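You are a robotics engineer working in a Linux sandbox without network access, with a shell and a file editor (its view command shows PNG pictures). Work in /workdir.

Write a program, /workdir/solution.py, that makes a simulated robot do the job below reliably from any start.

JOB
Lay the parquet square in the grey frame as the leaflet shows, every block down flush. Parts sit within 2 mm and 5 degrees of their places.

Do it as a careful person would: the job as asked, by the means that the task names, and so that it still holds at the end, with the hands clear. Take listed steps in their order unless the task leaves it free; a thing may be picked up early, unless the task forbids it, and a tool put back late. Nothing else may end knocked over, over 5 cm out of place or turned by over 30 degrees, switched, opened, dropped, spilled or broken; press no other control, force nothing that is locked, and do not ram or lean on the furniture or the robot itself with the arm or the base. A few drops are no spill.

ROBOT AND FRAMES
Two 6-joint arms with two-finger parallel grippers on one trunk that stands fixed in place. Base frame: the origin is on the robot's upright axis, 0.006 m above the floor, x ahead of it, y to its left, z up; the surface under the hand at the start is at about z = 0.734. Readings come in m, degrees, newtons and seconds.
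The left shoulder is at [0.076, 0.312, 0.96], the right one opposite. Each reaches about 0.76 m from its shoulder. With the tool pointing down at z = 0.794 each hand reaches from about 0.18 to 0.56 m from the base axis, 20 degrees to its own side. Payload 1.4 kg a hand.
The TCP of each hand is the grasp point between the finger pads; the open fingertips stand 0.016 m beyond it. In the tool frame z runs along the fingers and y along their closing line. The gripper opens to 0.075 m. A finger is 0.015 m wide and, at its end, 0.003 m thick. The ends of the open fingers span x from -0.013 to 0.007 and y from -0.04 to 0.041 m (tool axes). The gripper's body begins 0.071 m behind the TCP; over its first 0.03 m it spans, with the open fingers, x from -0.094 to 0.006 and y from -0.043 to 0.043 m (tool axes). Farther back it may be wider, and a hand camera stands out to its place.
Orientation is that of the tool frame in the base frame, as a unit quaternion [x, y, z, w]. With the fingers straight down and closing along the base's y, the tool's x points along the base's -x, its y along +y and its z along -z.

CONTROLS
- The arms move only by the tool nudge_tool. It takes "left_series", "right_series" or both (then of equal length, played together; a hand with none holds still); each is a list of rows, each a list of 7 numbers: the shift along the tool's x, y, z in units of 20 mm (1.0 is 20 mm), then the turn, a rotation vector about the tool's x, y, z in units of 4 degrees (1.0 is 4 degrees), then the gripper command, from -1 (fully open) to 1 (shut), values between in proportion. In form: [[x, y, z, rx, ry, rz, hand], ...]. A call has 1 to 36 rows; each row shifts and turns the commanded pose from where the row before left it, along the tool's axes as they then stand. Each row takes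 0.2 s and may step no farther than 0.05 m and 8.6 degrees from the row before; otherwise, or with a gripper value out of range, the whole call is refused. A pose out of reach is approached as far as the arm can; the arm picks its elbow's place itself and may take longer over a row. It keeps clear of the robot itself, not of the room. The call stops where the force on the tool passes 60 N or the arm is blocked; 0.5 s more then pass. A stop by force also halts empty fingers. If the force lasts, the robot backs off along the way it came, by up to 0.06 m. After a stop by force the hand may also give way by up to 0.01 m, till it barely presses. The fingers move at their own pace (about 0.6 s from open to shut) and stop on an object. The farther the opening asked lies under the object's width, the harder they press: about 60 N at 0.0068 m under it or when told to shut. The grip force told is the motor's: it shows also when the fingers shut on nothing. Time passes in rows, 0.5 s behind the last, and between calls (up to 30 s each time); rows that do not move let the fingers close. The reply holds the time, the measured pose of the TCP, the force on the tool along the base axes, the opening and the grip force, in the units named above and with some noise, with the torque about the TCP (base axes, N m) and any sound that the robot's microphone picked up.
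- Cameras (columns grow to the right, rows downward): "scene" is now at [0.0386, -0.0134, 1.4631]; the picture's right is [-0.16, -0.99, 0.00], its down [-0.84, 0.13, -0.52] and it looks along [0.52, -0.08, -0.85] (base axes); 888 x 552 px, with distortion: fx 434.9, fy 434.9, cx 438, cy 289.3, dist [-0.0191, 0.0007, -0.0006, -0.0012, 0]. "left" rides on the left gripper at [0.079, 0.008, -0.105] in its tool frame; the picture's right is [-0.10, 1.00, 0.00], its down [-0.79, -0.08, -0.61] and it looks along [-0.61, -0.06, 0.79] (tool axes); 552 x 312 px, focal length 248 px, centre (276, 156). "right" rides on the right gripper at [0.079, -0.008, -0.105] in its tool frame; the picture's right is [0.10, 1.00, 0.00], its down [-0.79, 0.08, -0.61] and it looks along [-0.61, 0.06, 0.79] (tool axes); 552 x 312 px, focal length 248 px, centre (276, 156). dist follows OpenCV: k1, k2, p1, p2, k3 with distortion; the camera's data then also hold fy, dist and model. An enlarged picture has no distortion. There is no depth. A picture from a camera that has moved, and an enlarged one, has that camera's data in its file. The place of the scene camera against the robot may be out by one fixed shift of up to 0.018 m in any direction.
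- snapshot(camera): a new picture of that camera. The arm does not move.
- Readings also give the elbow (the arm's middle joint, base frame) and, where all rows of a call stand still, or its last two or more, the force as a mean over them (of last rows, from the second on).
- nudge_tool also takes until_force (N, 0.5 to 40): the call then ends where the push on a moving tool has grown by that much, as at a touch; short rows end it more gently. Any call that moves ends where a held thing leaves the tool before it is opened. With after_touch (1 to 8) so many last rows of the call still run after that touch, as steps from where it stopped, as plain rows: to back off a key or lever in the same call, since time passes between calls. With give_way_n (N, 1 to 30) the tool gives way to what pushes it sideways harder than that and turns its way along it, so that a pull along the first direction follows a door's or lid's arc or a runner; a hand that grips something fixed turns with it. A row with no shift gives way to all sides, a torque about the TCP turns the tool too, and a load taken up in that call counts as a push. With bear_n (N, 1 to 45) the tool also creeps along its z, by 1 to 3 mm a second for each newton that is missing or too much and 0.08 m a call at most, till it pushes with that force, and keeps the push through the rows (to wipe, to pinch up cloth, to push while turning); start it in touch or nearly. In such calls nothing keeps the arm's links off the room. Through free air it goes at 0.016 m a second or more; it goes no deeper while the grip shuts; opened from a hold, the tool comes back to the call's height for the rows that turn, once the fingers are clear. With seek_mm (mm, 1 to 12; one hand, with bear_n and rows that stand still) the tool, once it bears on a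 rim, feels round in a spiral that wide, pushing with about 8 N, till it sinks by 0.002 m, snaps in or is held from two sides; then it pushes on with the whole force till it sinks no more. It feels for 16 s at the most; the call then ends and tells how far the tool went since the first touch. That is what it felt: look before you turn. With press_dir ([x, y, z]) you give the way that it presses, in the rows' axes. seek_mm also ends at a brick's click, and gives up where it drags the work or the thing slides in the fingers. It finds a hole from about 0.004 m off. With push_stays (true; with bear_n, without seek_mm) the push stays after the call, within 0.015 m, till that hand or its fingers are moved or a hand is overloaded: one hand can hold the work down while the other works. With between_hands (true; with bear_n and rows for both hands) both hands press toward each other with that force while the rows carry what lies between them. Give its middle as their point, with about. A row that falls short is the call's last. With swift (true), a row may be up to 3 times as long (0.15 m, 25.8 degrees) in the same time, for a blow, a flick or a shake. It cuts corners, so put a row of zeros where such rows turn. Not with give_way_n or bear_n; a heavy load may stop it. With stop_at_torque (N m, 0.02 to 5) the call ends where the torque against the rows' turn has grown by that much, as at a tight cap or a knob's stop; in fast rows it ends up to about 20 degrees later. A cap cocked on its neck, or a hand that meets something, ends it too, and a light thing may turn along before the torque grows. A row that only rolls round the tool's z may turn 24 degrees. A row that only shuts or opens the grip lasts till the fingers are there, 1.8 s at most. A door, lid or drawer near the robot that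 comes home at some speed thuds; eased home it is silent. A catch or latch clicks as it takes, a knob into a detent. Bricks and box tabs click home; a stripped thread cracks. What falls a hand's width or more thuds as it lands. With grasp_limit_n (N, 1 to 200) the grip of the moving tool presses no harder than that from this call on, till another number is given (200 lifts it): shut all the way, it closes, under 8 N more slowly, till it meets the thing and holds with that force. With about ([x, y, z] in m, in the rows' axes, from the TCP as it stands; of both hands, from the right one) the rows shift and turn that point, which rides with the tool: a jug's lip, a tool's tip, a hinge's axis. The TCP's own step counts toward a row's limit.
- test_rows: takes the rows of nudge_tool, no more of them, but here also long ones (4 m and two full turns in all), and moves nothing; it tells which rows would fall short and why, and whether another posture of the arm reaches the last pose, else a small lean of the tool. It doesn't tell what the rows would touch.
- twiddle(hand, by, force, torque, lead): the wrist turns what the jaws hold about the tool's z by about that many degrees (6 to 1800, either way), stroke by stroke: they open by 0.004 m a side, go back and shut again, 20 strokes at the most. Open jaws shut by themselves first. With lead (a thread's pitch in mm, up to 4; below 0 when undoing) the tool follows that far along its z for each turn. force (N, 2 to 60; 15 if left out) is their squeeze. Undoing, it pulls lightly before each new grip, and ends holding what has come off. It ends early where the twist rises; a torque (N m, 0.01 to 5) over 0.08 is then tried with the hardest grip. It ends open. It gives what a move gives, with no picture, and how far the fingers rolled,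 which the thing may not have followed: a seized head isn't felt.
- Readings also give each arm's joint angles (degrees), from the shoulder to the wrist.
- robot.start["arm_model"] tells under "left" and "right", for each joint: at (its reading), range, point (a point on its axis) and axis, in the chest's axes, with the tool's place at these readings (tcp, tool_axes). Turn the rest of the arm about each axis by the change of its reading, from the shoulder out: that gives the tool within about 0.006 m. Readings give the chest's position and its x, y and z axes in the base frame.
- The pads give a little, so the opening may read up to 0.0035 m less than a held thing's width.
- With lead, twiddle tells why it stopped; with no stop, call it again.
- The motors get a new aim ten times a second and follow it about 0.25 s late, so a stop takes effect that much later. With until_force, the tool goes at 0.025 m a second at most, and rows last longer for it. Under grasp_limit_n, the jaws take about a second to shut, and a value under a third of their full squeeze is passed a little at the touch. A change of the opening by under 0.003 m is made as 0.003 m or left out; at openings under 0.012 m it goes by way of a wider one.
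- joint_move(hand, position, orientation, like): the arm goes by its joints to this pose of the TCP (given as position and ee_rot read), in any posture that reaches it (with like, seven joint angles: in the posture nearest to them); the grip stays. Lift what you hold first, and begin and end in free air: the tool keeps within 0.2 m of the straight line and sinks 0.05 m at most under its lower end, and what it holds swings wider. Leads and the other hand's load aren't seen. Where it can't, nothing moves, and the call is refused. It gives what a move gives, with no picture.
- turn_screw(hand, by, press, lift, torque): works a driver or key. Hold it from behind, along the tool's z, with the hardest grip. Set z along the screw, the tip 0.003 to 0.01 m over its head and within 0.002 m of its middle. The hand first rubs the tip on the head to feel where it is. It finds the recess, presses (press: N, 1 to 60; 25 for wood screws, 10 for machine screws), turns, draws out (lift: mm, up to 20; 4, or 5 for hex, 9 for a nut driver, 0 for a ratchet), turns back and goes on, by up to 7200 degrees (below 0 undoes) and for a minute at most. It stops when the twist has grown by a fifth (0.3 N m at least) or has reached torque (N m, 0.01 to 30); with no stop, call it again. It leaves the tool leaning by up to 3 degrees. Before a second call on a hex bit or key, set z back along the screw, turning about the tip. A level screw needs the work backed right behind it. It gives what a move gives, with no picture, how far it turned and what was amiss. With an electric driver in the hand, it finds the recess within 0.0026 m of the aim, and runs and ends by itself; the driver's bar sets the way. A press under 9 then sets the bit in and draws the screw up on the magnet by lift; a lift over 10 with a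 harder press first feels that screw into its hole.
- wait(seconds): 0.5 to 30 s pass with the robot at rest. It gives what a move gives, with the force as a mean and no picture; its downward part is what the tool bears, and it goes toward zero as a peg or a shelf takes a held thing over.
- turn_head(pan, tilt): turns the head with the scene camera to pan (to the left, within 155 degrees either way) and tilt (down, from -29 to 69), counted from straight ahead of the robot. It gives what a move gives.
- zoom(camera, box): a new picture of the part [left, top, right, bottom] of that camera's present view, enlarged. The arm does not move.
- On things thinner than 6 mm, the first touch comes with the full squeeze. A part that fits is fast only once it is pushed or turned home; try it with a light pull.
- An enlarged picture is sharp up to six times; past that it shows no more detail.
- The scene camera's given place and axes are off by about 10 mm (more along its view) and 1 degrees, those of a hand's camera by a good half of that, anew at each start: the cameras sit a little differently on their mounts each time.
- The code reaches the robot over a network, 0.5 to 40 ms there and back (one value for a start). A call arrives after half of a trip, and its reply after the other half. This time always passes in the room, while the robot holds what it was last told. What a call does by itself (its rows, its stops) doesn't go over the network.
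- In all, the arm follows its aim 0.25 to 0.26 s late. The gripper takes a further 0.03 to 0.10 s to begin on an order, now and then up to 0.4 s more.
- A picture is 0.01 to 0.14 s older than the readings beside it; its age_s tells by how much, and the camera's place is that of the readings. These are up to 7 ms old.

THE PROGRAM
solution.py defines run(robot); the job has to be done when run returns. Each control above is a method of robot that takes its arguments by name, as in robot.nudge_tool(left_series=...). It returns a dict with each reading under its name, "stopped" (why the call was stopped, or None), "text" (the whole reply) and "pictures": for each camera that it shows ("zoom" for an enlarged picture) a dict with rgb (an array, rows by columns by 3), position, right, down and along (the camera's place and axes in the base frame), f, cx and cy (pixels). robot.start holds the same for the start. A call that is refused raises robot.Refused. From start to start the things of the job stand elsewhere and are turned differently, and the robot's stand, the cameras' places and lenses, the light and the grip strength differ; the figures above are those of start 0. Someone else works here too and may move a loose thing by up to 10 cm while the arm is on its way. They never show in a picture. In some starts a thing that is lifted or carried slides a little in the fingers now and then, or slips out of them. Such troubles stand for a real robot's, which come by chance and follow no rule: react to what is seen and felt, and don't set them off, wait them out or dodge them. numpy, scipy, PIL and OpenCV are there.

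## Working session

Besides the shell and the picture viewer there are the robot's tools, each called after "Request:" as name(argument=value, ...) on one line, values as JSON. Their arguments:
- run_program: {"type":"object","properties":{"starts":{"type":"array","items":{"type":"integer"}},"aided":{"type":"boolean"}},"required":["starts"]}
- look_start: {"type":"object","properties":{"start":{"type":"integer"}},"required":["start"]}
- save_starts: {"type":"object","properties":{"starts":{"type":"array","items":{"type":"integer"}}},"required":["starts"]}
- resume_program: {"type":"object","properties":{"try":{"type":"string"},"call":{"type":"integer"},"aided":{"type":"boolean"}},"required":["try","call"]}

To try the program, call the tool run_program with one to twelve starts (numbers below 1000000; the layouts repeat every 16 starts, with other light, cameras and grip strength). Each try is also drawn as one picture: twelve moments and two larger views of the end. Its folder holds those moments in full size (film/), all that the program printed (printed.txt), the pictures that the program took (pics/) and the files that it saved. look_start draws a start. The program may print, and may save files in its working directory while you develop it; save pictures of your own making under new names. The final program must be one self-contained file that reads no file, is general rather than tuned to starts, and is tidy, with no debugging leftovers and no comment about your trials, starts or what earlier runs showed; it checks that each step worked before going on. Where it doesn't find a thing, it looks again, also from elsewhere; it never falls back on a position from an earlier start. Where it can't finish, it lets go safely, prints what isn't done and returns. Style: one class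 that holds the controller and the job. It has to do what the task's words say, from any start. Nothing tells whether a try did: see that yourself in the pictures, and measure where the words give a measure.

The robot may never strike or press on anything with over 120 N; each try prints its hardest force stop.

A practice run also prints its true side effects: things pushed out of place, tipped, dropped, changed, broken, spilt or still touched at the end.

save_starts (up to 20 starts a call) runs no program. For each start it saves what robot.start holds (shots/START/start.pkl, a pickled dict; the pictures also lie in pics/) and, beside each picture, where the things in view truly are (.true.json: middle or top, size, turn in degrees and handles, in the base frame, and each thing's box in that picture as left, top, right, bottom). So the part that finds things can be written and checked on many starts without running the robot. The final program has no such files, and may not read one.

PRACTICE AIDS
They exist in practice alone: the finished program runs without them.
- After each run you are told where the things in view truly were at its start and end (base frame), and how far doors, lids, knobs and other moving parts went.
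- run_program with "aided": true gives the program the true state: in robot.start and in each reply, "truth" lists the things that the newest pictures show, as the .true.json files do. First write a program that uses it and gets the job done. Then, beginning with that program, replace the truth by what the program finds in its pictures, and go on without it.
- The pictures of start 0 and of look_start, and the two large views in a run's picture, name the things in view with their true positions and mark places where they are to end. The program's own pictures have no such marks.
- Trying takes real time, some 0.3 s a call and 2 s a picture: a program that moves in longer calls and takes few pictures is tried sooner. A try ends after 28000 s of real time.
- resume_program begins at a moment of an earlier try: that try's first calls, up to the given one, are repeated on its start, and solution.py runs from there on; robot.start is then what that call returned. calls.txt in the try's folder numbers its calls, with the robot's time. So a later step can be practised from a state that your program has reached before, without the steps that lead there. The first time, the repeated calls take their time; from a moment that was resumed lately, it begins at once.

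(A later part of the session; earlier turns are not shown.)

```bash
cd /workdir; head -1 runs/004_start3/printed.txt; ls runs/004_start3; python3 -c "
import pickle,numpy as np
L=pickle.load(open('runs/004_start3/log.pkl','rb'))
c=np.array([298.2,-257.2,1000.7])
for n,k,r in L[:66]:
    d=np.sum(k['right_series'],0)[:3]*20*[-1,1,-1]; c=c+d
    print(d.round(0),(np.array(r['right_position'])*1000-[418,-177,880]).round(1),[r['right_joint angles'][i] for i in (0,1,3,4,5,6)],r['right_ft_force'])
"
```

```text
/workdir/runs/004_start3 ['.link', 'solution.py', 'printed.txt', 'pics'] True 2
calls.txt
film
film.png
log.pkl
pics
printed.txt
solution.py
[-0.  0. -0.] [-119.8  -80.3  120.7] [8.2, 2.8, 97.0, 80.0, 89.3, 8.3] [-0.4, -0.2, 0.5]
[ 120.   80. -120.] [-4.5 -1.4  4.7] [16.7, 34.7, 81.1, 64.5, 89.2, 16.6] [-2.2, -1.1, -0.7]
[-0.  0. -0.] [-4.5 -1.5  4.5] [16.7, 34.7, 81.1, 64.5, 89.2, 16.6] [-1.7, -0.2, 0.3]
[-0.  0. -0.] [-4.5 -1.5  4.5] [16.7, 34.7, 81.1, 64.5, 89.2, 16.6] [-1.7, -1.3, -0.2]
[-1.  0. -0.] [-4.5 -1.5  4.5] [16.7, 34.7, 81.1, 64.5, 89.2, 16.6] [-2.0, -0.4, 0.0]
[-1.  0. -0.] [-4.  -0.9  4.3] [16.7, 34.7, 81.2, 64.2, 89.2, 16.6] [-1.8, -0.8, -0.8]
[-1.  0. -0.] [-3.7 -0.5  4.3] [16.8, 34.6, 81.2, 64.1, 89.2, 16.7] [-0.6, -0.4, 0.6]
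[-1.  0. -0.] [-3.7 -0.5  4.4] [16.8, 34.6, 81.2, 64.1, 89.2, 16.7] [-0.3, -0.6, 0.4]
[-1.  0. -0.] [-3.9 -0.2  3.8] [16.8, 34.6, 81.3, 64.0, 89.2, 16.7] [0.2, 0.9, 0.8]
[-1.  0. -0.] [-5.8 -0.5  1.5] [16.9, 34.6, 82.0, 63.7, 89.2, 16.8] [1.6, 0.0, 0.0]
[-1.  0. -0.] [-6.8 -0.4  0.3] [16.9, 34.6, 82.3, 63.5, 89.2, 16.8] [1.8, 0.9, 0.1]
[-1.  0. -0.] [-8.  -0.2 -0.2] [17.0, 34.5, 82.5, 63.5, 89.2, 16.9] [1.5, 1.0, 0.7]
[-1.  0. -0.] [-9.7 -0.9 -2.2] [17.0, 34.5, 83.1, 63.2, 89.2, 16.9] [1.6, 0.5, 0.2]
[-1.  0. -0.] [-10.1  -1.   -2.4] [17.0, 34.4, 83.3, 63.2, 89.2, 16.9] [1.5, 0.8, 0.8]
[ 1.  0. -0.] [-10.2  -0.6  -2.4] [17.0, 34.4, 83.3, 63.2, 89.2, 16.9] [1.6, 0.4, 0.1]
[ 1.  0. -0.] [-10.1  -0.8  -2.4] [17.0, 34.4, 83.2, 63.2, 89.2, 16.9] [1.1, 0.5, 0.3]
[ 1.  0. -0.] [-10.1  -0.7  -2.4] [17.0, 34.5, 83.2, 63.2, 89.2, 16.9] [0.7, -0.5, 0.4]
[ 1.  0. -0.] [-10.   -0.8  -2.4] [17.0, 34.5, 83.2, 63.3, 89.2, 16.9] [-0.5, -0.6, -0.9]
[ 1.  0. -0.] [-8.7 -0.6 -1.4] [17.0, 34.5, 82.9, 63.3, 89.2, 16.9] [0.2, -0.6, -1.0]
[ 1.  0. -0.] [-6.3  0.4  0.1] [17.0, 34.5, 82.4, 63.3, 89.2, 16.9] [-1.6, 0.0, -0.9]
[ 1.  0. -0.] [-6.3  0.4  0.1] [17.0, 34.5, 82.4, 63.3, 89.2, 16.9] [-0.9, 0.0, -0.1]
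[ 1.  0. -0.] [-4.2  0.7  1.5] [17.0, 34.6, 81.9, 63.3, 89.2, 16.9] [-1.5, -0.4, -0.1]
[ 1.  0. -0.] [-2.3  0.8  3.1] [16.9, 34.6, 81.5, 63.3, 89.2, 16.9] [-2.0, -0.2, -0.1]
[ 1.  0. -0.] [-0.1  1.6  3.7] [16.9, 34.7, 81.0, 63.4, 89.2, 16.9] [-0.6, -0.9, 0.6]
[-0.  1. -0.] [-0.1  1.6  3.7] [16.9, 34.7, 81.0, 63.4, 89.2, 16.9] [-1.7, -0.4, -0.6]
[-0.  1. -0.] [-0.4  2.4  3.8] [17.1, 34.8, 81.0, 63.4, 89.2, 16.9] [-2.7, -1.0, -0.5]
[-0.  1. -0.] [0.5 3.  3.9] [17.1, 34.9, 80.7, 63.5, 89.2, 17.0] [-1.6, -1.5, -1.2]
[-0.  1. -0.] [0.5 3.6 3.7] [17.2, 34.9, 80.7, 63.5, 89.2, 17.0] [-1.9, -0.1, -0.7]
[-0.  1. -0.] [0.3 4.1 3.7] [17.2, 34.9, 80.7, 63.5, 89.2, 17.1] [-1.1, -0.7, -0.5]
[-0.  1. -0.] [0.4 5.8 3.8] [17.5, 35.1, 80.4, 63.5, 89.2, 17.3] [-2.6, -1.7, 0.0]
[-0.  1. -0.] [0.6 6.6 3.8] [17.6, 35.2, 80.3, 63.5, 89.2, 17.4] [-1.7, 0.3, -0.3]
[-0.  1. -0.] [0.9 7.4 3.7] [17.7, 35.2, 80.2, 63.5, 89.2, 17.5] [-2.5, -1.1, 0.0]
[-0.  1. -0.] [1.1 8.4 3.7] [17.8, 35.4, 80.0, 63.6, 89.2, 17.6] [-2.3, -1.4, -0.3]
[-0.  1. -0.] [1.  9.4 4.7] [17.9, 35.5, 79.6, 63.9, 89.2, 17.8] [-2.7, -1.3, -1.1]
[-0. -1. -0.] [1.3 9.4 4.6] [17.9, 35.5, 79.7, 63.9, 89.2, 17.8] [-0.8, -0.2, 0.1]
[-0. -1. -0.] [1.3 9.3 4.6] [17.9, 35.5, 79.7, 63.9, 89.2, 17.8] [-1.7, -1.1, -0.3]
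[-0. -1. -0.] [1.5 9.  4.5] [17.8, 35.5, 79.7, 63.8, 89.2, 17.8] [-0.8, -0.3, 0.0]
[-0. -1. -0.] [1.9 8.3 4.3] [17.7, 35.5, 79.7, 63.8, 89.2, 17.7] [-0.6, 0.5, -0.4]
[-0. -1. -0.] [2.2 7.4 4.3] [17.6, 35.5, 79.7, 63.8, 89.2, 17.7] [-0.5, 0.1, -0.4]
[-0. -1. -0.] [2.2 7.3 4.3] [17.6, 35.5, 79.7, 63.8, 89.2, 17.7] [-0.1, -0.7, 0.6]
[-0. -1. -0.] [2.3 6.9 4.3] [17.5, 35.5, 79.7, 63.8, 89.2, 17.6] [0.0, 0.8, -0.3]
[-0. -1. -0.] [2.5 6.  4.4] [17.4, 35.4, 79.7, 63.8, 89.2, 17.5] [0.2, -0.1, -0.4]
[-0. -1. -0.] [2.5 6.  4.4] [17.4, 35.5, 79.7, 63.8, 89.2, 17.5] [0.7, 0.1, 0.3]
[-0. -1. -0.] [3.  5.  4.2] [17.2, 35.5, 79.7, 63.8, 89.2, 17.3] [0.8, 0.2, 0.2]
[-0.  0. -1.] [2.5 4.9 3.8] [17.2, 35.5, 79.8, 63.8, 89.2, 17.3] [0.0, 0.2, -0.3]
[-0.  0. -1.] [0.5 4.  2.2] [17.2, 35.4, 80.3, 63.7, 89.2, 17.3] [0.5, 1.0, 1.1]
[-0.  0. -1.] [-0.1  4.3  1.8] [17.2, 35.5, 80.4, 63.7, 89.2, 17.4] [-0.6, -0.6, -0.2]
[-0.  0. -1.] [-0.1  3.4  1.3] [17.2, 35.4, 80.5, 63.6, 89.2, 17.3] [0.9, 0.5, 0.1]
[-0.  0. -1.] [0.3 3.6 1. ] [17.2, 35.5, 80.5, 63.5, 89.2, 17.3] [-0.3, -0.2, 0.4]
[-0.  0. -1.] [0.3 3.6 1. ] [17.2, 35.5, 80.5, 63.5, 89.2, 17.3] [0.5, 0.1, 0.0]
[-0.  0. -1.] [-0.4  3.3 -0.8] [17.2, 35.4, 81.0, 63.1, 89.2, 17.3] [0.7, 0.4, 0.6]
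[-0.  0. -1.] [ 0.1  3.5 -0.9] [17.2, 35.4, 81.0, 63.0, 89.2, 17.3] [1.1, 1.3, 0.5]
[-0.  0. -1.] [ 0.7  3.3 -2. ] [17.1, 35.4, 81.2, 62.7, 89.2, 17.2] [0.6, 0.1, 0.6]
[-0.  0. -1.] [ 0.8  3.2 -2. ] [17.1, 35.4, 81.2, 62.6, 89.2, 17.2] [0.6, 0.3, 0.4]
[-0.  0.  1.] [ 0.8  3.2 -2. ] [17.1, 35.4, 81.2, 62.6, 89.2, 17.2] [1.1, 0.4, 0.6]
[-0.  0.  1.] [ 0.8  3.2 -2. ] [17.1, 35.5, 81.2, 62.7, 89.2, 17.2] [-0.5, 0.0, 0.2]
[-0.  0.  1.] [ 0.9  3.  -2. ] [17.1, 35.5, 81.2, 62.7, 89.2, 17.2] [0.2, 0.7, 0.4]
[-0.  0.  1.] [ 0.9  3.1 -1.9] [17.1, 35.5, 81.2, 62.7, 89.2, 17.2] [0.6, 0.7, 0.7]
[-0.  0.  1.] [ 0.8  3.  -1.9] [17.1, 35.4, 81.2, 62.7, 89.2, 17.2] [-0.4, -0.9, 0.6]
[-0.  0.  1.] [ 0.8  3.  -1.8] [17.1, 35.4, 81.2, 62.7, 89.2, 17.2] [-0.8, 0.1, -1.0]
[-0.  0.  1.] [ 0.7  3.  -1.8] [17.1, 35.4, 81.2, 62.7, 89.2, 17.2] [-0.3, 0.5, -0.4]
[-0.  0.  1.] [ 0.3  2.9 -1.7] [17.1, 35.4, 81.2, 62.9, 89.2, 17.2] [-1.0, 0.1, -0.1]
[-0.  0.  1.] [-0.5  2.7 -1.1] [17.1, 35.4, 81.2, 63.0, 89.2, 17.2] [0.4, 0.3, -0.1]
[-0.  0.  1.] [-1.   2.4 -1.1] [17.1, 35.5, 81.1, 63.2, 89.2, 17.1] [-0.5, -1.0, -0.8]
[-0.  0. -0.] [-0.1  2.8  1.5] [17.1, 35.5, 80.4, 63.8, 89.3, 17.2] [-0.6, -1.0, -0.7]
[-0.  0. -0.] [-0.4  2.4  1.6] [17.2, 35.5, 80.4, 63.9, 89.6, 17.2] [-1.2, -0.4, -0.8]
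```

```bash
cd /workdir
cat > tmp/zero.py <<'E'
import pickle,numpy as np
from scipy.spatial.transform import Rotation as Rot
np.set_printoptions(precision=4,suppress=True,linewidth=150)
for h in ('left','right'):
    A=[]
    for s in range(16):
        m=pickle.load(open(f'shots/{s}/start.pkl','rb'))['arm_model'][h]
        P=np.array(m['point']+[m['tcp']]); X=np.array(m['axis']+m['tool_axes'])
        for j in range(7):
            if j==2: continue
            R=Rot.from_rotvec(-X[j]/np.linalg.norm(X[j])*np.radians(m['at'][j]))
            P[j+1:]=R.apply(P[j+1:]-P[j])+P[j]; X[j+1:]=R.apply(X[j+1:])
        A.append(np.vstack([P,X]))
    A=np.array(A); print(h); print(np.hstack([A.mean(0),A.std(0)]))
E
python3 tmp/zero.py; python3 -c "
from PIL import Image
import pickle
im=Image.open('runs/003_start2/pics/003_zoom.png')
o=Image.new('RGB',(1300,624))
o.paste(im.crop((600,380,720,500)).resize((600,600),Image.BICUBIC),(0,0))
o.paste(Image.open('runs/003_start2/pics/006_zoom.png'),(650,0))
o.paste(Image.open('runs/003_start2/pics/007_zoom.png'),(650,312))
o.save('tmp/z.png')"
```

```text
left
[[ 0.06    0.3    -0.0409  0.      0.      0.    ]
 [ 0.08    0.3     0.      0.      0.      0.    ]
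 [ 0.08    0.3     0.      0.      0.      0.    ]
 [ 0.08    0.3     0.264   0.      0.      0.    ]
 [ 0.02    0.3     0.509   0.      0.      0.0001]
 [-0.0195  0.3     0.583   0.      0.      0.0001]
 [ 0.02    0.2647  0.583   0.0001  0.      0.0001]
 [ 0.064   0.1337  0.583   0.0001  0.      0.0001]
 [ 0.      0.     -1.      0.      0.      0.    ]
 [-0.      1.      0.      0.0001  0.      0.    ]
 [ 0.      0.      0.      0.      0.      0.    ]
 [-0.      1.      0.      0.0001  0.      0.    ]
 [-0.      1.     -0.      0.0001  0.      0.    ]
 [-1.     -0.     -0.      0.      0.0001  0.0001]
 [ 0.      1.      0.      0.0001  0.      0.    ]
 [ 1.     -0.     -0.      0.      0.0001  0.0001]
 [-0.     -0.      1.      0.0001  0.      0.    ]
 [-0.     -1.     -0.      0.0001  0.      0.    ]]
right
[[ 0.06   -0.3    -0.0409  0.      0.      0.    ]
 [ 0.08   -0.3    -0.      0.      0.      0.    ]
 [ 0.08   -0.3    -0.      0.      0.      0.    ]
 [ 0.08   -0.3     0.264   0.      0.      0.    ]
 [ 0.02   -0.3     0.509   0.      0.      0.    ]
 [-0.0195 -0.3     0.583   0.0001  0.      0.0001]
 [ 0.02   -0.2647  0.583   0.0001  0.      0.0001]
 [ 0.064  -0.1337  0.583   0.0001  0.0001  0.0001]
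 [ 0.      0.      1.      0.      0.      0.    ]
 [-0.      1.      0.      0.0001  0.      0.    ]
 [ 0.      0.      0.      0.      0.      0.    ]
 [-0.      1.     -0.      0.0001  0.      0.    ]
 [-0.      1.      0.      0.0001  0.      0.    ]
 [ 1.      0.     -0.      0.      0.0001  0.0001]
 [-0.      1.      0.      0.0001  0.      0.0001]
 [ 1.      0.     -0.      0.      0.0001  0.0001]
 [-0.     -0.     -1.      0.0001  0.0001  0.    ]
 [-0.      1.      0.      0.0001  0.      0.0001]]
```

View /workdir/tmp/z.png

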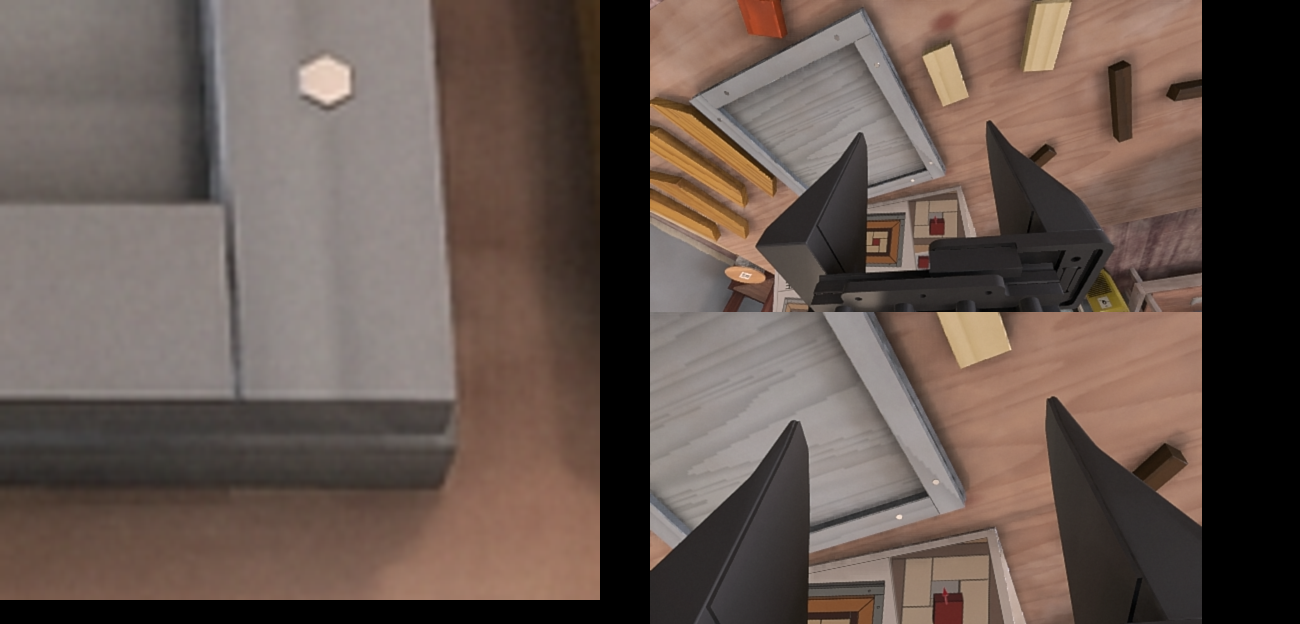

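```bash
cd /workdir; mkdir -p dev; cat > dev/geo.py <<'E'
import itertools
from types import SimpleNamespace as Record

import cv2
import numpy as np
from scipy import ndimage, optimize
from scipy.spatial.transform import Rotation

MM = 0.001
DEG = np.pi / 180
UP = np.array([0.0, 0.0, 1.0])
SIDE = {"left": 1, "right": -1}

# The arms: yaw, shoulder, elbow, wrist pitch, wrist swing, roll.
JOINT_LOW = np.array([-140, -88, 14, -88, -88, -118]) * DEG
JOINT_HIGH = np.array([140, 118, 175, 88, 88, 118]) * DEG
UPPER_ARM = 0.264
FOREARM = np.array([-0.06, 0.0, 0.245])
WRIST_LINK = 0.074
WRIST_TO_TCP = np.array([0.044, 0.0, 0.1663])
FULL_GAP = 0.075


def pose(position=(0, 0, 0), turn=(0, 0, 0)):
    """A 4 x 4 pose from a position and a rotation vector."""
    result = np.eye(4)
    result[:3, :3] = cv2.Rodrigues(np.array(turn, float))[0]
    result[:3, 3] = position
    return result


def flat_pose(x, y, z, yaw):
    return pose((x, y, z), (0, 0, yaw))


def inverse(frame):
    result = np.eye(4)
    result[:3, :3] = frame[:3, :3].T
    result[:3, 3] = -frame[:3, 3] @ frame[:3, :3]
    return result


def carry(frame, points):
    return np.asarray(points) @ frame[:3, :3].T + frame[:3, 3]


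def shifted(frame, shift):
    return pose(shift) @ frame


def turn_of(frame):
    return Rotation.from_matrix(frame[:3, :3]).as_rotvec()


def yaw_of(frame):
    return np.arctan2(frame[1, 0], frame[0, 0])


def wrap(angle, period=2 * np.pi):
    return (angle + period / 2) % period - period / 2


def norm(vectors):
    return np.linalg.norm(vectors, axis=-1)


def unit(vectors):
    return vectors / np.maximum(norm(vectors), 1e-12)[..., None]


def between(first, last, share):
    step = inverse(first) @ last
    return first @ pose(step[:3, 3] * share, turn_of(step) * share)


def arm_frames(hand, joints):
    """The frames of the six joints and of the tool."""
    offsets = [(0.06, 0.3 * SIDE[hand], 0.96), (0.02, 0, 0), (0, 0, UPPER_ARM), FOREARM, (0, 0, WRIST_LINK), (0, 0, 0)]
    frames = [np.eye(4)]
    for offset, axis, angle in zip(offsets, (2, 1, 1, 1, 0, 2), joints):
        frames.append(frames[-1] @ pose(offset, np.eye(3)[axis] * angle))
    return frames[1:] + [frames[-1] @ pose(WRIST_TO_TCP)]


def arm_joints(hand, tool):
    """The joint angles that put the tool at a pose, or None if it is too far away."""
    wrist = carry(tool, -WRIST_TO_TCP) - (0.06, 0.3 * SIDE[hand], 0.96)
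    yaw = np.arctan2(wrist[1], wrist[0])
    axes = flat_pose(0, 0, 0, -yaw) @ tool
    pitch = np.arctan2(axes[0, 2], axes[2, 2]) % (2 * np.pi)
    out = np.hypot(wrist[0], wrist[1]) - 0.02 - WRIST_LINK * np.sin(pitch)
    up = wrist[2] - WRIST_LINK * np.cos(pitch)
    forearm = np.hypot(FOREARM[0], FOREARM[2])
    cosine = (out ** 2 + up ** 2 - UPPER_ARM ** 2 - forearm ** 2) / (2 * UPPER_ARM * forearm)
    if abs(cosine) >= 1:
        return None
    bend = np.arccos(cosine)
    shoulder = np.arctan2(out, up) - np.arctan2(forearm * np.sin(bend), UPPER_ARM + forearm * cosine)
    elbow = bend - np.arctan2(FOREARM[0], FOREARM[2])
    return np.array([yaw, shoulder, elbow, pitch - shoulder - elbow,
                     -np.arcsin(np.clip(axes[1, 2], -1, 1)), np.arctan2(axes[1, 0], axes[1, 1])])
E
cat > dev/basic.py <<'E'
import pickle
from geo import *
class Basic:
    def __init__(s,robot):
        s.robot=robot; s.r=robot.start; s.log=[]; s.grip={'left':-1,'right':-1}
        s.cmd={h:s.read(h) for h in SIDE}
    def read(s,h):
        T=pose(s.r[h+'_position']); T[:3,:3]=Rotation.from_quat(s.r[h+'_ee_rot']).as_matrix(); return T
    def call(s,name,tag=None,**k):
        r=getattr(s.robot,name)(**k)
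        if 'right_position' in r: s.r=r
        s.log.append(dict(name=name,k=k,tag=tag,r={a:b for a,b in s.r.items() if a not in('pictures','truth','text')},pics=r['pictures'],cmd={h:s.cmd[h].copy() for h in SIDE}))
        return r
    def rows(s,h,poses):
        out=[]
        for P in poses:
            d=inverse(s.cmd[h])@P; n=int(max(1,np.ceil(norm(d[:3,3])/0.04),np.ceil(norm(turn_of(d))/(8*DEG))))
            A=s.cmd[h]
            for i in range(n):
                Q=between(A,P,(i+1)/n); d=inverse(s.cmd[h])@Q; s.cmd[h]=Q
                out.append([*map(float,d[:3,3]/0.02),*map(float,turn_of(d)/(4*DEG)),s.grip[h]])
        return out
    def go(s,h,poses,tag=None,**k):
        rows=s.rows(h,poses)
        for i in range(0,len(rows),36): r=s.call('nudge_tool',tag,**{h+'_series':rows[i:i+36]},**k)
        if r['stopped']: print('stopped',r['stopped'])
        return r
    def jgo(s,h,q,tag=None):
        q0=arm_joints(h,s.cmd[h]); n=int(np.ceil(np.abs(q-q0).max()/(6*DEG)))+1
        return s.go(h,[arm_frames(h,q0+(q-q0)*(i+1)/n)[-1] for i in range(n)],tag)
    def park(s,h):
        s.jgo(h,np.array([95*SIDE[h],5,100,75,0,0])*DEG)
    def save(s): pickle.dump(dict(log=s.log,truth=s.robot.start.get('truth')),open('log.pkl','wb'))
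def pixel(pic,P):
    d=np.asarray(P)-pic['position']; z=d@pic['along']
    return np.array([pic['cx']+pic['f']*(d@pic['right'])/z,pic['cy']+pic['f']*(d@pic['down'])/z])
E
cat > solution.py <<'E'
import sys; sys.path.insert(0,'/workdir/dev')
from basic import *
def run(robot):
    b=Basic(robot)
    for h in SIDE:
        print(arm_joints(h,b.read(h))/DEG,b.r[h+'_joint angles'])
        b.park(h); print(b.r[h+'_joint angles'],b.r[h+'_position'],b.cmd[h][:3,3])
    b.call('turn_head',pan=b.r['head pan, tilt'][0]*0.7+2,tilt=58)
    r=b.call('snapshot',camera='scene'); robot.start['truth']=r['truth']
    for y in (150,290):
        for x in (70,290,510):
            b.call('zoom',camera='scene',box=[x,y,x+300,y+185])
    b.save()
E
```

```text
(no output)
```

Request:
run_program(starts=[0,1,2,3,4,5,6,7], aided=true)

```text
start 0: the program ran to its end; ended at 11 s after 10 calls; force stops 0; side effects: none; picture: runs/005_start0/film.png
truly, at the start (base frame, m): oak border middle [0.346, -0.052, 0.744], turned 79.0 degrees; oak border middle [0.467, -0.265, 0.744], turned 4.0 degrees; oak border middle [0.44, -0.384, 0.744], turned -14.0 degrees; oak border middle [0.549, -0.488, 0.744], turned 173.0 degrees; walnut strip middle [0.659, 0.163, 0.744], turned -5.0 degrees; walnut strip middle [0.511, 0.104, 0.744], turned -2.0 degrees; walnut strip middle [0.586, 0.29, 0.744], turned -36.0 degrees; walnut strip middle [0.567, 0.423, 0.744], turned 124.0 degrees; maple block middle [0.381, 0.158, 0.744], turned 154.0 degrees; maple block middle [0.421, 0.431, 0.744], turned 12.0 degrees; maple block middle [0.679, 0.38, 0.744], turned -158.0 degrees; maple block middle [0.454, 0.297, 0.744], turned 109.0 degrees; cherry square middle [0.509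, 0.195, 0.744], turned 42.0 degrees; stripped gear middle [0.427, 0.746, 0.738], turned -65.0 degrees; blue tray middle [0.55, 0.666, 0.747], turned -99.0 degrees
truly, at the end (base frame, m): oak border middle [0.346, -0.052, 0.744], turned 79.0 degrees; oak border middle [0.467, -0.265, 0.744], turned 4.0 degrees; oak border middle [0.44, -0.384, 0.744], turned -14.0 degrees; oak border middle [0.549, -0.488, 0.744], turned 173.0 degrees; walnut strip middle [0.659, 0.163, 0.744], turned -5.0 degrees; walnut strip middle [0.511, 0.104, 0.744], turned -2.0 degrees; walnut strip middle [0.586, 0.29, 0.744], turned -36.0 degrees; walnut strip middle [0.567, 0.423, 0.744], turned 124.0 degrees; maple block middle [0.381, 0.158, 0.744], turned 154.0 degrees; maple block middle [0.421, 0.431, 0.744], turned 12.0 degrees; maple block middle [0.679, 0.38, 0.744], turned -158.0 degrees; maple block middle [0.454, 0.297, 0.744], turned 109.0 degrees; cherry square middle [0.509, 0.195, 0.744], turned 42.0 degrees
[38.65470284  4.90662628 94.40339443 80.49444719 -0.43010953 38.31166311] [-38.7, 4.8, 0.0, 94.5, 80.4, 90.5, -38.4]
[-94.8, 4.6, 0.0, 99.8, 75.4, 90.0, -0.6] [0.0387, 0.5492, 0.9798] [0.03810734 0.55023423 0.97724028]
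[41.34137056 11.13263799 90.25806688 78.05904382 -0.27932722 41.22812034] [41.3, 11.1, 0.0, 90.3, 78.1, 89.7, 41.3]
[-94.8, 5.5, 0.0, 99.9, 75.1, 90.4, 0.1] [0.0382, -0.5505, 0.9757] [ 0.03810734 -0.55023423  0.97724028]

start 1: the program ran to its end; ended at 9 s after 10 calls; force stops 0; side effects: none; picture: runs/005_start1/film.png
truly, at the start (base frame, m): oak border middle [0.318, -0.191, 0.741], turned -79.0 degrees; oak border middle [0.409, -0.396, 0.741], turned 150.0 degrees; oak border middle [0.377, -0.506, 0.741], turned -10.0 degrees; oak border middle [0.426, -0.575, 0.741], turned 175.0 degrees; walnut strip middle [0.716, 0.029, 0.741], turned 171.0 degrees; walnut strip middle [0.659, 0.084, 0.741], turned -4.0 degrees; walnut strip middle [0.538, 0.353, 0.741], turned 115.0 degrees; walnut strip middle [0.717, 0.224, 0.741], turned -43.0 degrees; maple block middle [0.443, -0.014, 0.741], turned -73.0 degrees; maple block middle [0.529, 0.186, 0.741], turned 69.0 degrees; maple block middle [0.409, 0.096, 0.741], turned -25.0 degrees; maple block middle [0.402, 0.202, 0.741], turned -43.0 degrees; cherry square middle [0.619, -0.029, 0.741], turned 65.0 degrees; stripped gear middle [0.42, 0.593, 0.736], turned -66.0 degrees; blue tray middle [0.541, 0.509, 0.744], turned -100.0 degrees
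truly, at the end (base frame, m): oak border middle [0.318, -0.191, 0.741], turned -79.0 degrees; oak border middle [0.409, -0.396, 0.741], turned 150.0 degrees; oak border middle [0.377, -0.506, 0.741], turned -10.0 degrees; oak border middle [0.426, -0.575, 0.741], turned 175.0 degrees; walnut strip middle [0.716, 0.029, 0.741], turned 171.0 degrees; walnut strip middle [0.659, 0.084, 0.741], turned -4.0 degrees; walnut strip middle [0.538, 0.353, 0.741], turned 115.0 degrees; walnut strip middle [0.717, 0.224, 0.741], turned -43.0 degrees; maple block middle [0.443, -0.014, 0.741], turned -73.0 degrees; maple block middle [0.529, 0.186, 0.741], turned 69.0 degrees; maple block middle [0.409, 0.096, 0.741], turned -25.0 degrees; maple block middle [0.402, 0.202, 0.741], turned -43.0 degrees; cherry square middle [0.619, -0.029, 0.741], turned 65.0 degrees; stripped gear middle [0.42, 0.593, 0.736], turned -66.0 degrees
[25.17550512  5.86691074 98.25862715 75.92957462 -0.15239754 25.06084031] [-25.2, 5.8, 0.0, 98.3, 75.9, 90.1, -25.1]
[-95.2, 5.4, 0.0, 99.4, 75.4, 90.4, -0.9] [0.0351, 0.5508, 0.9782] [0.03810734 0.55023423 0.97724028]
[ 8.30487134 16.91924867 91.12504903 71.60069246  0.74617324  8.1879681 ] [8.3, 16.9, 0.0, 91.2, 71.5, 90.8, 8.2]
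[-95.1, 5.5, 0.0, 100.0, 74.5, 90.5, 0.1] [0.0362, -0.5521, 0.9745] [ 0.03810734 -0.55023423  0.97724028]

start 2: the program ran to its end; ended at 9 s after 10 calls; force stops 0; side effects: none; picture: runs/005_start2/film.png
truly, at the start (base frame, m): oak border middle [0.457, -0.027, 0.755], turned 16.0 degrees; oak border middle [0.479, -0.108, 0.755], turned 19.0 degrees; oak border middle [0.587, -0.168, 0.755], turned 15.0 degrees; oak border middle [0.586, -0.251, 0.755], turned 20.0 degrees; walnut strip middle [0.583, 0.464, 0.755], turned -38.0 degrees; walnut strip middle [0.448, 0.722, 0.755], turned 93.0 degrees; walnut strip middle [0.461, 0.591, 0.755], turned 21.0 degrees; walnut strip middle [0.292, 0.574, 0.755], turned -102.0 degrees; maple block middle [0.245, 0.319, 0.755], turned -106.0 degrees; maple block middle [0.379, 0.343, 0.755], turned 14.0 degrees; maple block middle [0.349, 0.464, 0.755], turned -5.0 degrees; maple block middle [0.213, 0.457, 0.755], turned -114.0 degrees; cherry square middle [0.279, 0.141, 0.755], turned 165.0 degrees
truly, at the end (base frame, m): oak border middle [0.457, -0.027, 0.755], turned 16.0 degrees; oak border middle [0.479, -0.108, 0.755], turned 19.0 degrees; oak border middle [0.587, -0.168, 0.755], turned 15.0 degrees; oak border middle [0.586, -0.251, 0.755], turned 20.0 degrees; walnut strip middle [0.583, 0.464, 0.755], turned -38.0 degrees; walnut strip middle [0.448, 0.722, 0.755], turned 93.0 degrees; walnut strip middle [0.461, 0.591, 0.755], turned 21.0 degrees; walnut strip middle [0.292, 0.574, 0.755], turned -102.0 degrees; maple block middle [0.245, 0.319, 0.755], turned -106.0 degrees; maple block middle [0.379, 0.343, 0.755], turned 14.0 degrees; maple block middle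 [0.349, 0.464, 0.755], turned -5.0 degrees; maple block middle [0.213, 0.457, 0.755], turned -114.0 degrees; cherry square middle [0.279, 0.141, 0.755], turned 165.0 degrees; blue tray middle [0.243, 0.843, 0.758], turned -79.0 degrees
[ 3.43841633 10.10453106 96.43906853 74.34140747 -0.51691344  4.00737705] [-3.4, 10.2, 0.0, 96.4, 74.3, 90.6, -4.0]
[-94.9, 4.7, 0.0, 100.6, 74.4, 90.4, -0.5] [0.0372, 0.5502, 0.9758] [0.03810734 0.55023423 0.97724028]
[-16.0297472    6.85283736  95.57800096  78.43600078   0.72267895
 -15.68050661] [-16.0, 6.8, 0.0, 95.6, 78.4, 90.8, -15.7]
[-94.8, 5.9, 0.0, 99.7, 75.2, 90.2, -0.3] [0.0379, -0.5509, 0.975] [ 0.03810734 -0.55023423  0.97724028]

start 3: the program ran to its end; ended at 9 s after 10 calls; force stops 0; side effects: none; picture: runs/005_start3/film.png
truly, at the start (base frame, m): oak border middle [0.367, -0.355, 0.758], turned 169.0 degrees; oak border middle [0.407, -0.446, 0.758], turned -3.0 degrees; oak border middle [0.421, -0.512, 0.758], turned -8.0 degrees; oak border middle [0.312, -0.564, 0.758], turned -9.0 degrees; walnut strip middle [0.48, 0.103, 0.758], turned 156.0 degrees; walnut strip middle [0.644, 0.218, 0.758], turned 136.0 degrees; walnut strip middle [0.495, 0.176, 0.758], turned -2.0 degrees; walnut strip middle [0.416, 0.277, 0.758], turned 0.0 degrees; maple block middle [0.314, 0.008, 0.758], turned -164.0 degrees; maple block middle [0.334, 0.088, 0.758], turned -15.0 degrees; maple block middle [0.338, 0.364, 0.758], turned 4.0 degrees; maple block middle [0.344, 0.217, 0.758], turned -14.0 degrees; cherry square middle [0.604, 0.01, 0.758], turned 115.0 degrees; blue tray middle [0.491, 0.539, 0.761], turned -101.0 degrees; stripped gear middle [0.371, 0.624, 0.752], turned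 -67.0 degrees
truly, at the end (base frame, m): oak border middle [0.367, -0.355, 0.758], turned 169.0 degrees; oak border middle [0.407, -0.446, 0.758], turned -3.0 degrees; oak border middle [0.421, -0.512, 0.758], turned -8.0 degrees; oak border middle [0.312, -0.564, 0.758], turned -9.0 degrees; walnut strip middle [0.48, 0.103, 0.758], turned 156.0 degrees; walnut strip middle [0.644, 0.218, 0.758], turned 136.0 degrees; walnut strip middle [0.495, 0.176, 0.758], turned -2.0 degrees; walnut strip middle [0.416, 0.277, 0.758], turned 0.0 degrees; maple block middle [0.314, 0.008, 0.758], turned -164.0 degrees; maple block middle [0.334, 0.088, 0.758], turned -15.0 degrees; maple block middle [0.338, 0.364, 0.758], turned 4.0 degrees; maple block middle [0.344, 0.217, 0.758], turned -14.0 degrees; cherry square middle [0.604, 0.01, 0.758], turned 115.0 degrees; stripped gear middle [0.371, 0.624, 0.752], turned -67.0 degrees
[ 17.65650199   6.95474422 100.55707926  73.19529961  -1.18485622
  17.4200073 ] [-17.7, 7.0, 0.0, 100.5, 73.2, 91.2, -17.5]
[-94.5, 5.6, 0.0, 99.6, 74.6, 90.7, -0.3] [0.0379, 0.554, 0.9757] [0.03810734 0.55023423 0.97724028]
[ 8.23708459  2.7990503  97.00846254 79.98056602 -0.66402921  8.23831264] [8.2, 2.8, 0.0, 97.0, 80.0, 89.3, 8.3]
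[-94.6, 4.3, 0.0, 100.2, 75.5, 90.2, 0.4] [0.0398, -0.5469, 0.9797] [ 0.03810734 -0.55023423  0.97724028]

start 4: the program ran to its end; ended at 9 s after 10 calls; force stops 0; side effects: none; picture: runs/005_start4/film.png
truly, at the start (base frame, m): oak border middle [0.507, -0.274, 0.745], turned -11.0 degrees; oak border middle [0.524, -0.362, 0.745], turned 2.0 degrees; oak border middle [0.477, -0.422, 0.745], turned 0.0 degrees; oak border middle [0.418, -0.518, 0.745], turned -1.0 degrees; walnut strip middle [0.465, 0.08, 0.745], turned -9.0 degrees; walnut strip middle [0.639, 0.229, 0.745], turned -175.0 degrees; walnut strip middle [0.672, 0.273, 0.745], turned 178.0 degrees; walnut strip middle [0.49, 0.309, 0.745], turned 16.0 degrees; maple block middle [0.318, -0.132, 0.745], turned -117.0 degrees; maple block middle [0.338, 0.208, 0.745], turned 35.0 degrees; maple block middle [0.542, 0.427, 0.745], turned 160.0 degrees; maple block middle [0.371, 0.418, 0.745], turned 140.0 degrees; cherry square middle [0.51, 0.158, 0.745], turned 54.0 degrees; blue tray middle [0.455, 0.636, 0.748], turned -93.0 degrees; stripped gear middle [0.324, 0.704, 0.739], turned -59.0 degrees
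truly, at the end (base frame, m): oak border middle [0.507, -0.274, 0.745], turned -11.0 degrees; oak border middle [0.524, -0.362, 0.745], turned 2.0 degrees; oak border middle [0.477, -0.422, 0.745], turned 0.0 degrees; oak border middle [0.418, -0.518, 0.745], turned -1.0 degrees; walnut strip middle [0.465, 0.08, 0.745], turned -9.0 degrees; walnut strip middle [0.639, 0.229, 0.745], turned -175.0 degrees; walnut strip middle [0.672, 0.273, 0.745], turned 178.0 degrees; walnut strip middle [0.49, 0.309, 0.745], turned 16.0 degrees; maple block middle [0.318, -0.132, 0.745], turned -117.0 degrees; maple block middle [0.338, 0.208, 0.745], turned 35.0 degrees; maple block middle [0.542, 0.427, 0.745], turned 160.0 degrees; maple block middle [0.371, 0.418, 0.745], turned 140.0 degrees; cherry square middle [0.51, 0.158, 0.745], turned 54.0 degrees; stripped gear middle [0.324, 0.704, 0.739], turned -59.0 degrees
[28.99461951  5.37370207 94.69994475 80.39599485 -1.04522479 28.8757441 ] [-29.0, 5.3, 0.0, 94.8, 80.3, 91.1, -28.8]
[-94.9, 5.3, 0.0, 100.0, 75.5, 90.5, -0.5] [0.0372, 0.5482, 0.9766] [0.03810734 0.55023423 0.97724028]
[18.58640472 16.76377388 90.48366145 71.55561389 -0.68645402 18.47898381] [18.6, 16.8, 0.0, 90.4, 71.6, 89.3, 18.5]
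[-94.7, 5.5, 0.0, 99.6, 74.6, 90.1, 0.5] [0.0392, -0.5537, 0.9765] [ 0.03810734 -0.55023423  0.97724028]

start 5: the program ran to its end; ended at 9 s after 10 calls; force stops 0; side effects: none; picture: runs/005_start5/film.png
truly, at the start (base frame, m): oak border middle [0.383, -0.318, 0.751], turned 9.0 degrees; oak border middle [0.453, -0.417, 0.751], turned -3.0 degrees; oak border middle [0.433, -0.475, 0.751], turned -6.0 degrees; oak border middle [0.428, -0.54, 0.751], turned -6.0 degrees; walnut strip middle [0.582, 0.064, 0.751], turned -58.0 degrees; walnut strip middle [0.592, 0.166, 0.751], turned 3.0 degrees; walnut strip middle [0.594, 0.243, 0.751], turned -1.0 degrees; walnut strip middle [0.555, 0.334, 0.751], turned -172.0 degrees; maple block middle [0.319, 0.04, 0.751], turned -105.0 degrees; maple block middle [0.406, 0.274, 0.751], turned -21.0 degrees; maple block middle [0.355, 0.421, 0.751], turned 135.0 degrees; maple block middle [0.333, 0.132, 0.751], turned -158.0 degrees; cherry square middle [0.481, 0.032, 0.751], turned -132.0 degrees; stripped gear middle [0.363, 0.663, 0.746], turned -64.0 degrees; blue tray middle [0.488, 0.584, 0.754], turned -98.0 degrees; leaflet middle [0.748, -0.211, 0.874], turned -93.0 degrees
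truly, at the end (base frame, m): oak border middle [0.383, -0.318, 0.751], turned 9.0 degrees; oak border middle [0.453, -0.417, 0.751], turned -3.0 degrees; oak border middle [0.433, -0.475, 0.751], turned -6.0 degrees; oak border middle [0.428, -0.54, 0.751], turned -6.0 degrees; walnut strip middle [0.582, 0.064, 0.751], turned -58.0 degrees; walnut strip middle [0.592, 0.166, 0.751], turned 3.0 degrees; walnut strip middle [0.594, 0.243, 0.751], turned -1.0 degrees; walnut strip middle [0.555, 0.334, 0.751], turned -172.0 degrees; maple block middle [0.319, 0.04, 0.751], turned -105.0 degrees; maple block middle [0.406, 0.274, 0.751], turned -21.0 degrees; maple block middle [0.355, 0.421, 0.751], turned 135.0 degrees; maple block middle [0.333, 0.132, 0.751], turned -158.0 degrees; cherry square middle [0.481, 0.032, 0.751], turned -132.0 degrees; stripped gear middle [0.363, 0.663, 0.746], turned -64.0 degrees
[ 24.98028267   5.87831729 103.03733305  71.50737745  -0.44927603
  24.86403258] [-25.0, 5.9, 0.0, 103.0, 71.5, 90.4, -24.9]
[-94.8, 5.8, 0.0, 100.3, 74.5, 90.6, -0.3] [0.0372, 0.5514, 0.9729] [0.03810734 0.55023423 0.97724028]
[18.81564079 17.27770182 88.42982783 73.56219226 -0.71914037 18.93481542] [18.8, 17.3, 0.0, 88.4, 73.5, 89.3, 18.9]
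[-94.7, 5.5, 0.0, 99.5, 74.6, 90.0, 0.5] [0.0395, -0.5547, 0.9768] [ 0.03810734 -0.55023423  0.97724028]

start 6: the program ran to its end; ended at 9 s after 10 calls; force stops 0; side effects: none; picture: runs/005_start6/film.png
truly, at the start (base frame, m): oak border middle [0.346, -0.351, 0.743], turned 7.0 degrees; oak border middle [0.386, -0.446, 0.743], turned -5.0 degrees; oak border middle [0.37, -0.509, 0.743], turned -8.0 degrees; oak border middle [0.374, -0.597, 0.743], turned -4.0 degrees; walnut strip middle [0.57, 0.087, 0.743], turned -9.0 degrees; walnut strip middle [0.422, 0.022, 0.743], turned -11.0 degrees; walnut strip middle [0.319, 0.183, 0.743], turned 18.0 degrees; walnut strip middle [0.607, 0.278, 0.743], turned 115.0 degrees; maple block middle [0.287, -0.016, 0.743], turned -127.0 degrees; maple block middle [0.452, 0.298, 0.743], turned 47.0 degrees; maple block middle [0.355, 0.283, 0.743], turned -103.0 degrees; maple block middle [0.341, 0.099, 0.743], turned -9.0 degrees; cherry square middle [0.564, 0.028, 0.743], turned -176.0 degrees; blue tray middle [0.474, 0.54, 0.746], turned -100.0 degrees; stripped gear middle [0.352, 0.624, 0.738], turned -66.0 degrees
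truly, at the end (base frame, m): oak border middle [0.346, -0.351, 0.743], turned 7.0 degrees; oak border middle [0.386, -0.446, 0.743], turned -5.0 degrees; oak border middle [0.37, -0.509, 0.743], turned -8.0 degrees; oak border middle [0.374, -0.597, 0.743], turned -4.0 degrees; walnut strip middle [0.57, 0.087, 0.743], turned -9.0 degrees; walnut strip middle [0.422, 0.022, 0.743], turned -11.0 degrees; walnut strip middle [0.319, 0.183, 0.743], turned 18.0 degrees; walnut strip middle [0.607, 0.278, 0.743], turned 115.0 degrees; maple block middle [0.287, -0.016, 0.743], turned -127.0 degrees; maple block middle [0.452, 0.298, 0.743], turned 47.0 degrees; maple block middle [0.355, 0.283, 0.743], turned -103.0 degrees; maple block middle [0.341, 0.099, 0.743], turned -9.0 degrees; cherry square middle [0.564, 0.028, 0.743], turned -176.0 degrees; stripped gear middle [0.352, 0.624, 0.738], turned -66.0 degrees
[20.98316022  6.22995285 99.39656262 74.51787216 -0.91248725 20.52364665] [-21.0, 6.2, 0.0, 99.4, 74.6, 91.0, -20.6]
[-94.7, 3.9, 0.0, 100.6, 74.7, 90.6, -0.5] [0.0375, 0.5483, 0.979] [0.03810734 0.55023423 0.97724028]
[24.09873891  4.43536848 91.59025242 83.48389614 -0.53354278 24.21561417] [24.1, 4.5, 0.0, 91.6, 83.5, 89.4, 24.2]
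[-94.4, 4.8, 0.0, 99.3, 75.8, 90.3, 0.6] [0.04, -0.55, 0.9814] [ 0.03810734 -0.55023423  0.97724028]

start 7: the program ran to its end; ended at 9 s after 10 calls; force stops 0; side effects: none; picture: runs/005_start7/film.png
truly, at the start (base frame, m): oak border middle [0.513, -0.228, 0.758], turned 22.0 degrees; oak border middle [0.55, -0.32, 0.758], turned 10.0 degrees; oak border middle [0.568, -0.384, 0.758], turned 14.0 degrees; oak border middle [0.591, -0.45, 0.758], turned -173.0 degrees; walnut strip middle [0.451, 0.182, 0.758], turned 119.0 degrees; walnut strip middle [0.582, 0.318, 0.758], turned 33.0 degrees; walnut strip middle [0.325, 0.411, 0.758], turned -171.0 degrees; walnut strip middle [0.338, 0.293, 0.758], turned -159.0 degrees; maple block middle [0.258, 0.174, 0.758], turned -174.0 degrees; maple block middle [0.31, -0.095, 0.758], turned 29.0 degrees; maple block middle [0.292, 0.051, 0.758], turned -77.0 degrees; maple block middle [0.462, 0.454, 0.758], turned -114.0 degrees; cherry square middle [0.372, 0.174, 0.758], turned 161.0 degrees; blue tray middle [0.302, 0.649, 0.761], turned -82.0 degrees
truly, at the end (base frame, m): oak border middle [0.513, -0.228, 0.758], turned 22.0 degrees; oak border middle [0.55, -0.32, 0.758], turned 10.0 degrees; oak border middle [0.568, -0.384, 0.758], turned 14.0 degrees; oak border middle [0.591, -0.45, 0.758], turned -173.0 degrees; walnut strip middle [0.451, 0.182, 0.758], turned 119.0 degrees; walnut strip middle [0.582, 0.318, 0.758], turned 33.0 degrees; walnut strip middle [0.325, 0.411, 0.758], turned -171.0 degrees; walnut strip middle [0.338, 0.293, 0.758], turned -159.0 degrees; maple block middle [0.258, 0.174, 0.758], turned -174.0 degrees; maple block middle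 [0.31, -0.095, 0.758], turned 29.0 degrees; maple block middle [0.292, 0.051, 0.758], turned -77.0 degrees; maple block middle [0.462, 0.454, 0.758], turned -114.0 degrees; cherry square middle [0.372, 0.174, 0.758], turned 161.0 degrees; stripped gear middle [0.16, 0.69, 0.753], turned -48.0 degrees; blue tray middle [0.302, 0.649, 0.761], turned -82.0 degrees
[ 2.88079509e+01  5.92081085e+00  1.00851973e+02  7.37393616e+01
 -1.80070283e-02  2.83495067e+01] [-28.8, 5.9, 0.0, 100.9, 73.7, 90.0, -28.4]
[-94.9, 4.5, 0.0, 100.9, 74.4, 90.3, -0.7] [0.0373, 0.5485, 0.9758] [0.03810734 0.55023423 0.97724028]
[29.68097114 13.1815782  92.07413766 74.19151038 -0.74023643 29.56995049] [29.7, 13.2, 0.0, 92.0, 74.2, 89.3, 29.6]
[-94.8, 5.3, 0.0, 99.5, 75.2, 90.2, 0.2] [0.0384, -0.5515, 0.9782] [ 0.03810734 -0.55023423  0.97724028]
```

```bash
cd /workdir
cat > tmp/top.py <<'E'
import sys,pickle; sys.path.insert(0,'dev')
from geo import *
def view(p):
    T=np.eye(4); T[:3,:3]=Rotation.from_matrix(np.c_[p['right'],p['down'],p['along']]).as_matrix(); T[:3,3]=p['position']
    return Record(pose=T,f=p['f'],c=np.array([p['cx'],p['cy']])-0.5,im=p['rgb'])
def proj(v,P):
    q=carry(inverse(v.pose),P); return q[...,:2]/q[...,2:]*v.f+v.c
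outs=[]
for s in range(8):
    D=pickle.load(open(f'runs/005_start{s}/log.pkl','rb'))
    vs=[view(e['pics']['zoom']) for e in D['log'] if e['name']=='zoom']
    X,Y=np.meshgrid(np.arange(0.85,0.15,-0.002),np.arange(0.85,-0.75,-0.002),indexing='ij')
    P=np.dstack([X,Y,X*0+0.76]); o=np.zeros(X.shape+(3,),np.uint8)
    for v in vs:
        uv=proj(v,P).astype(np.float32); w=cv2.remap(cv2.blur(v.im,(3,3)),uv[...,0],uv[...,1],1); m=(uv>1).all(-1)&(uv<[886,547]).all(-1); o[m]=w[m]
    outs.append(o)
cv2.imwrite('tmp/z.png',np.vstack([np.hstack(outs[i:i+2]) for i in range(0,8,2)])[...,::-1])
E
python3 tmp/top.py
```

```text
(no output)
```

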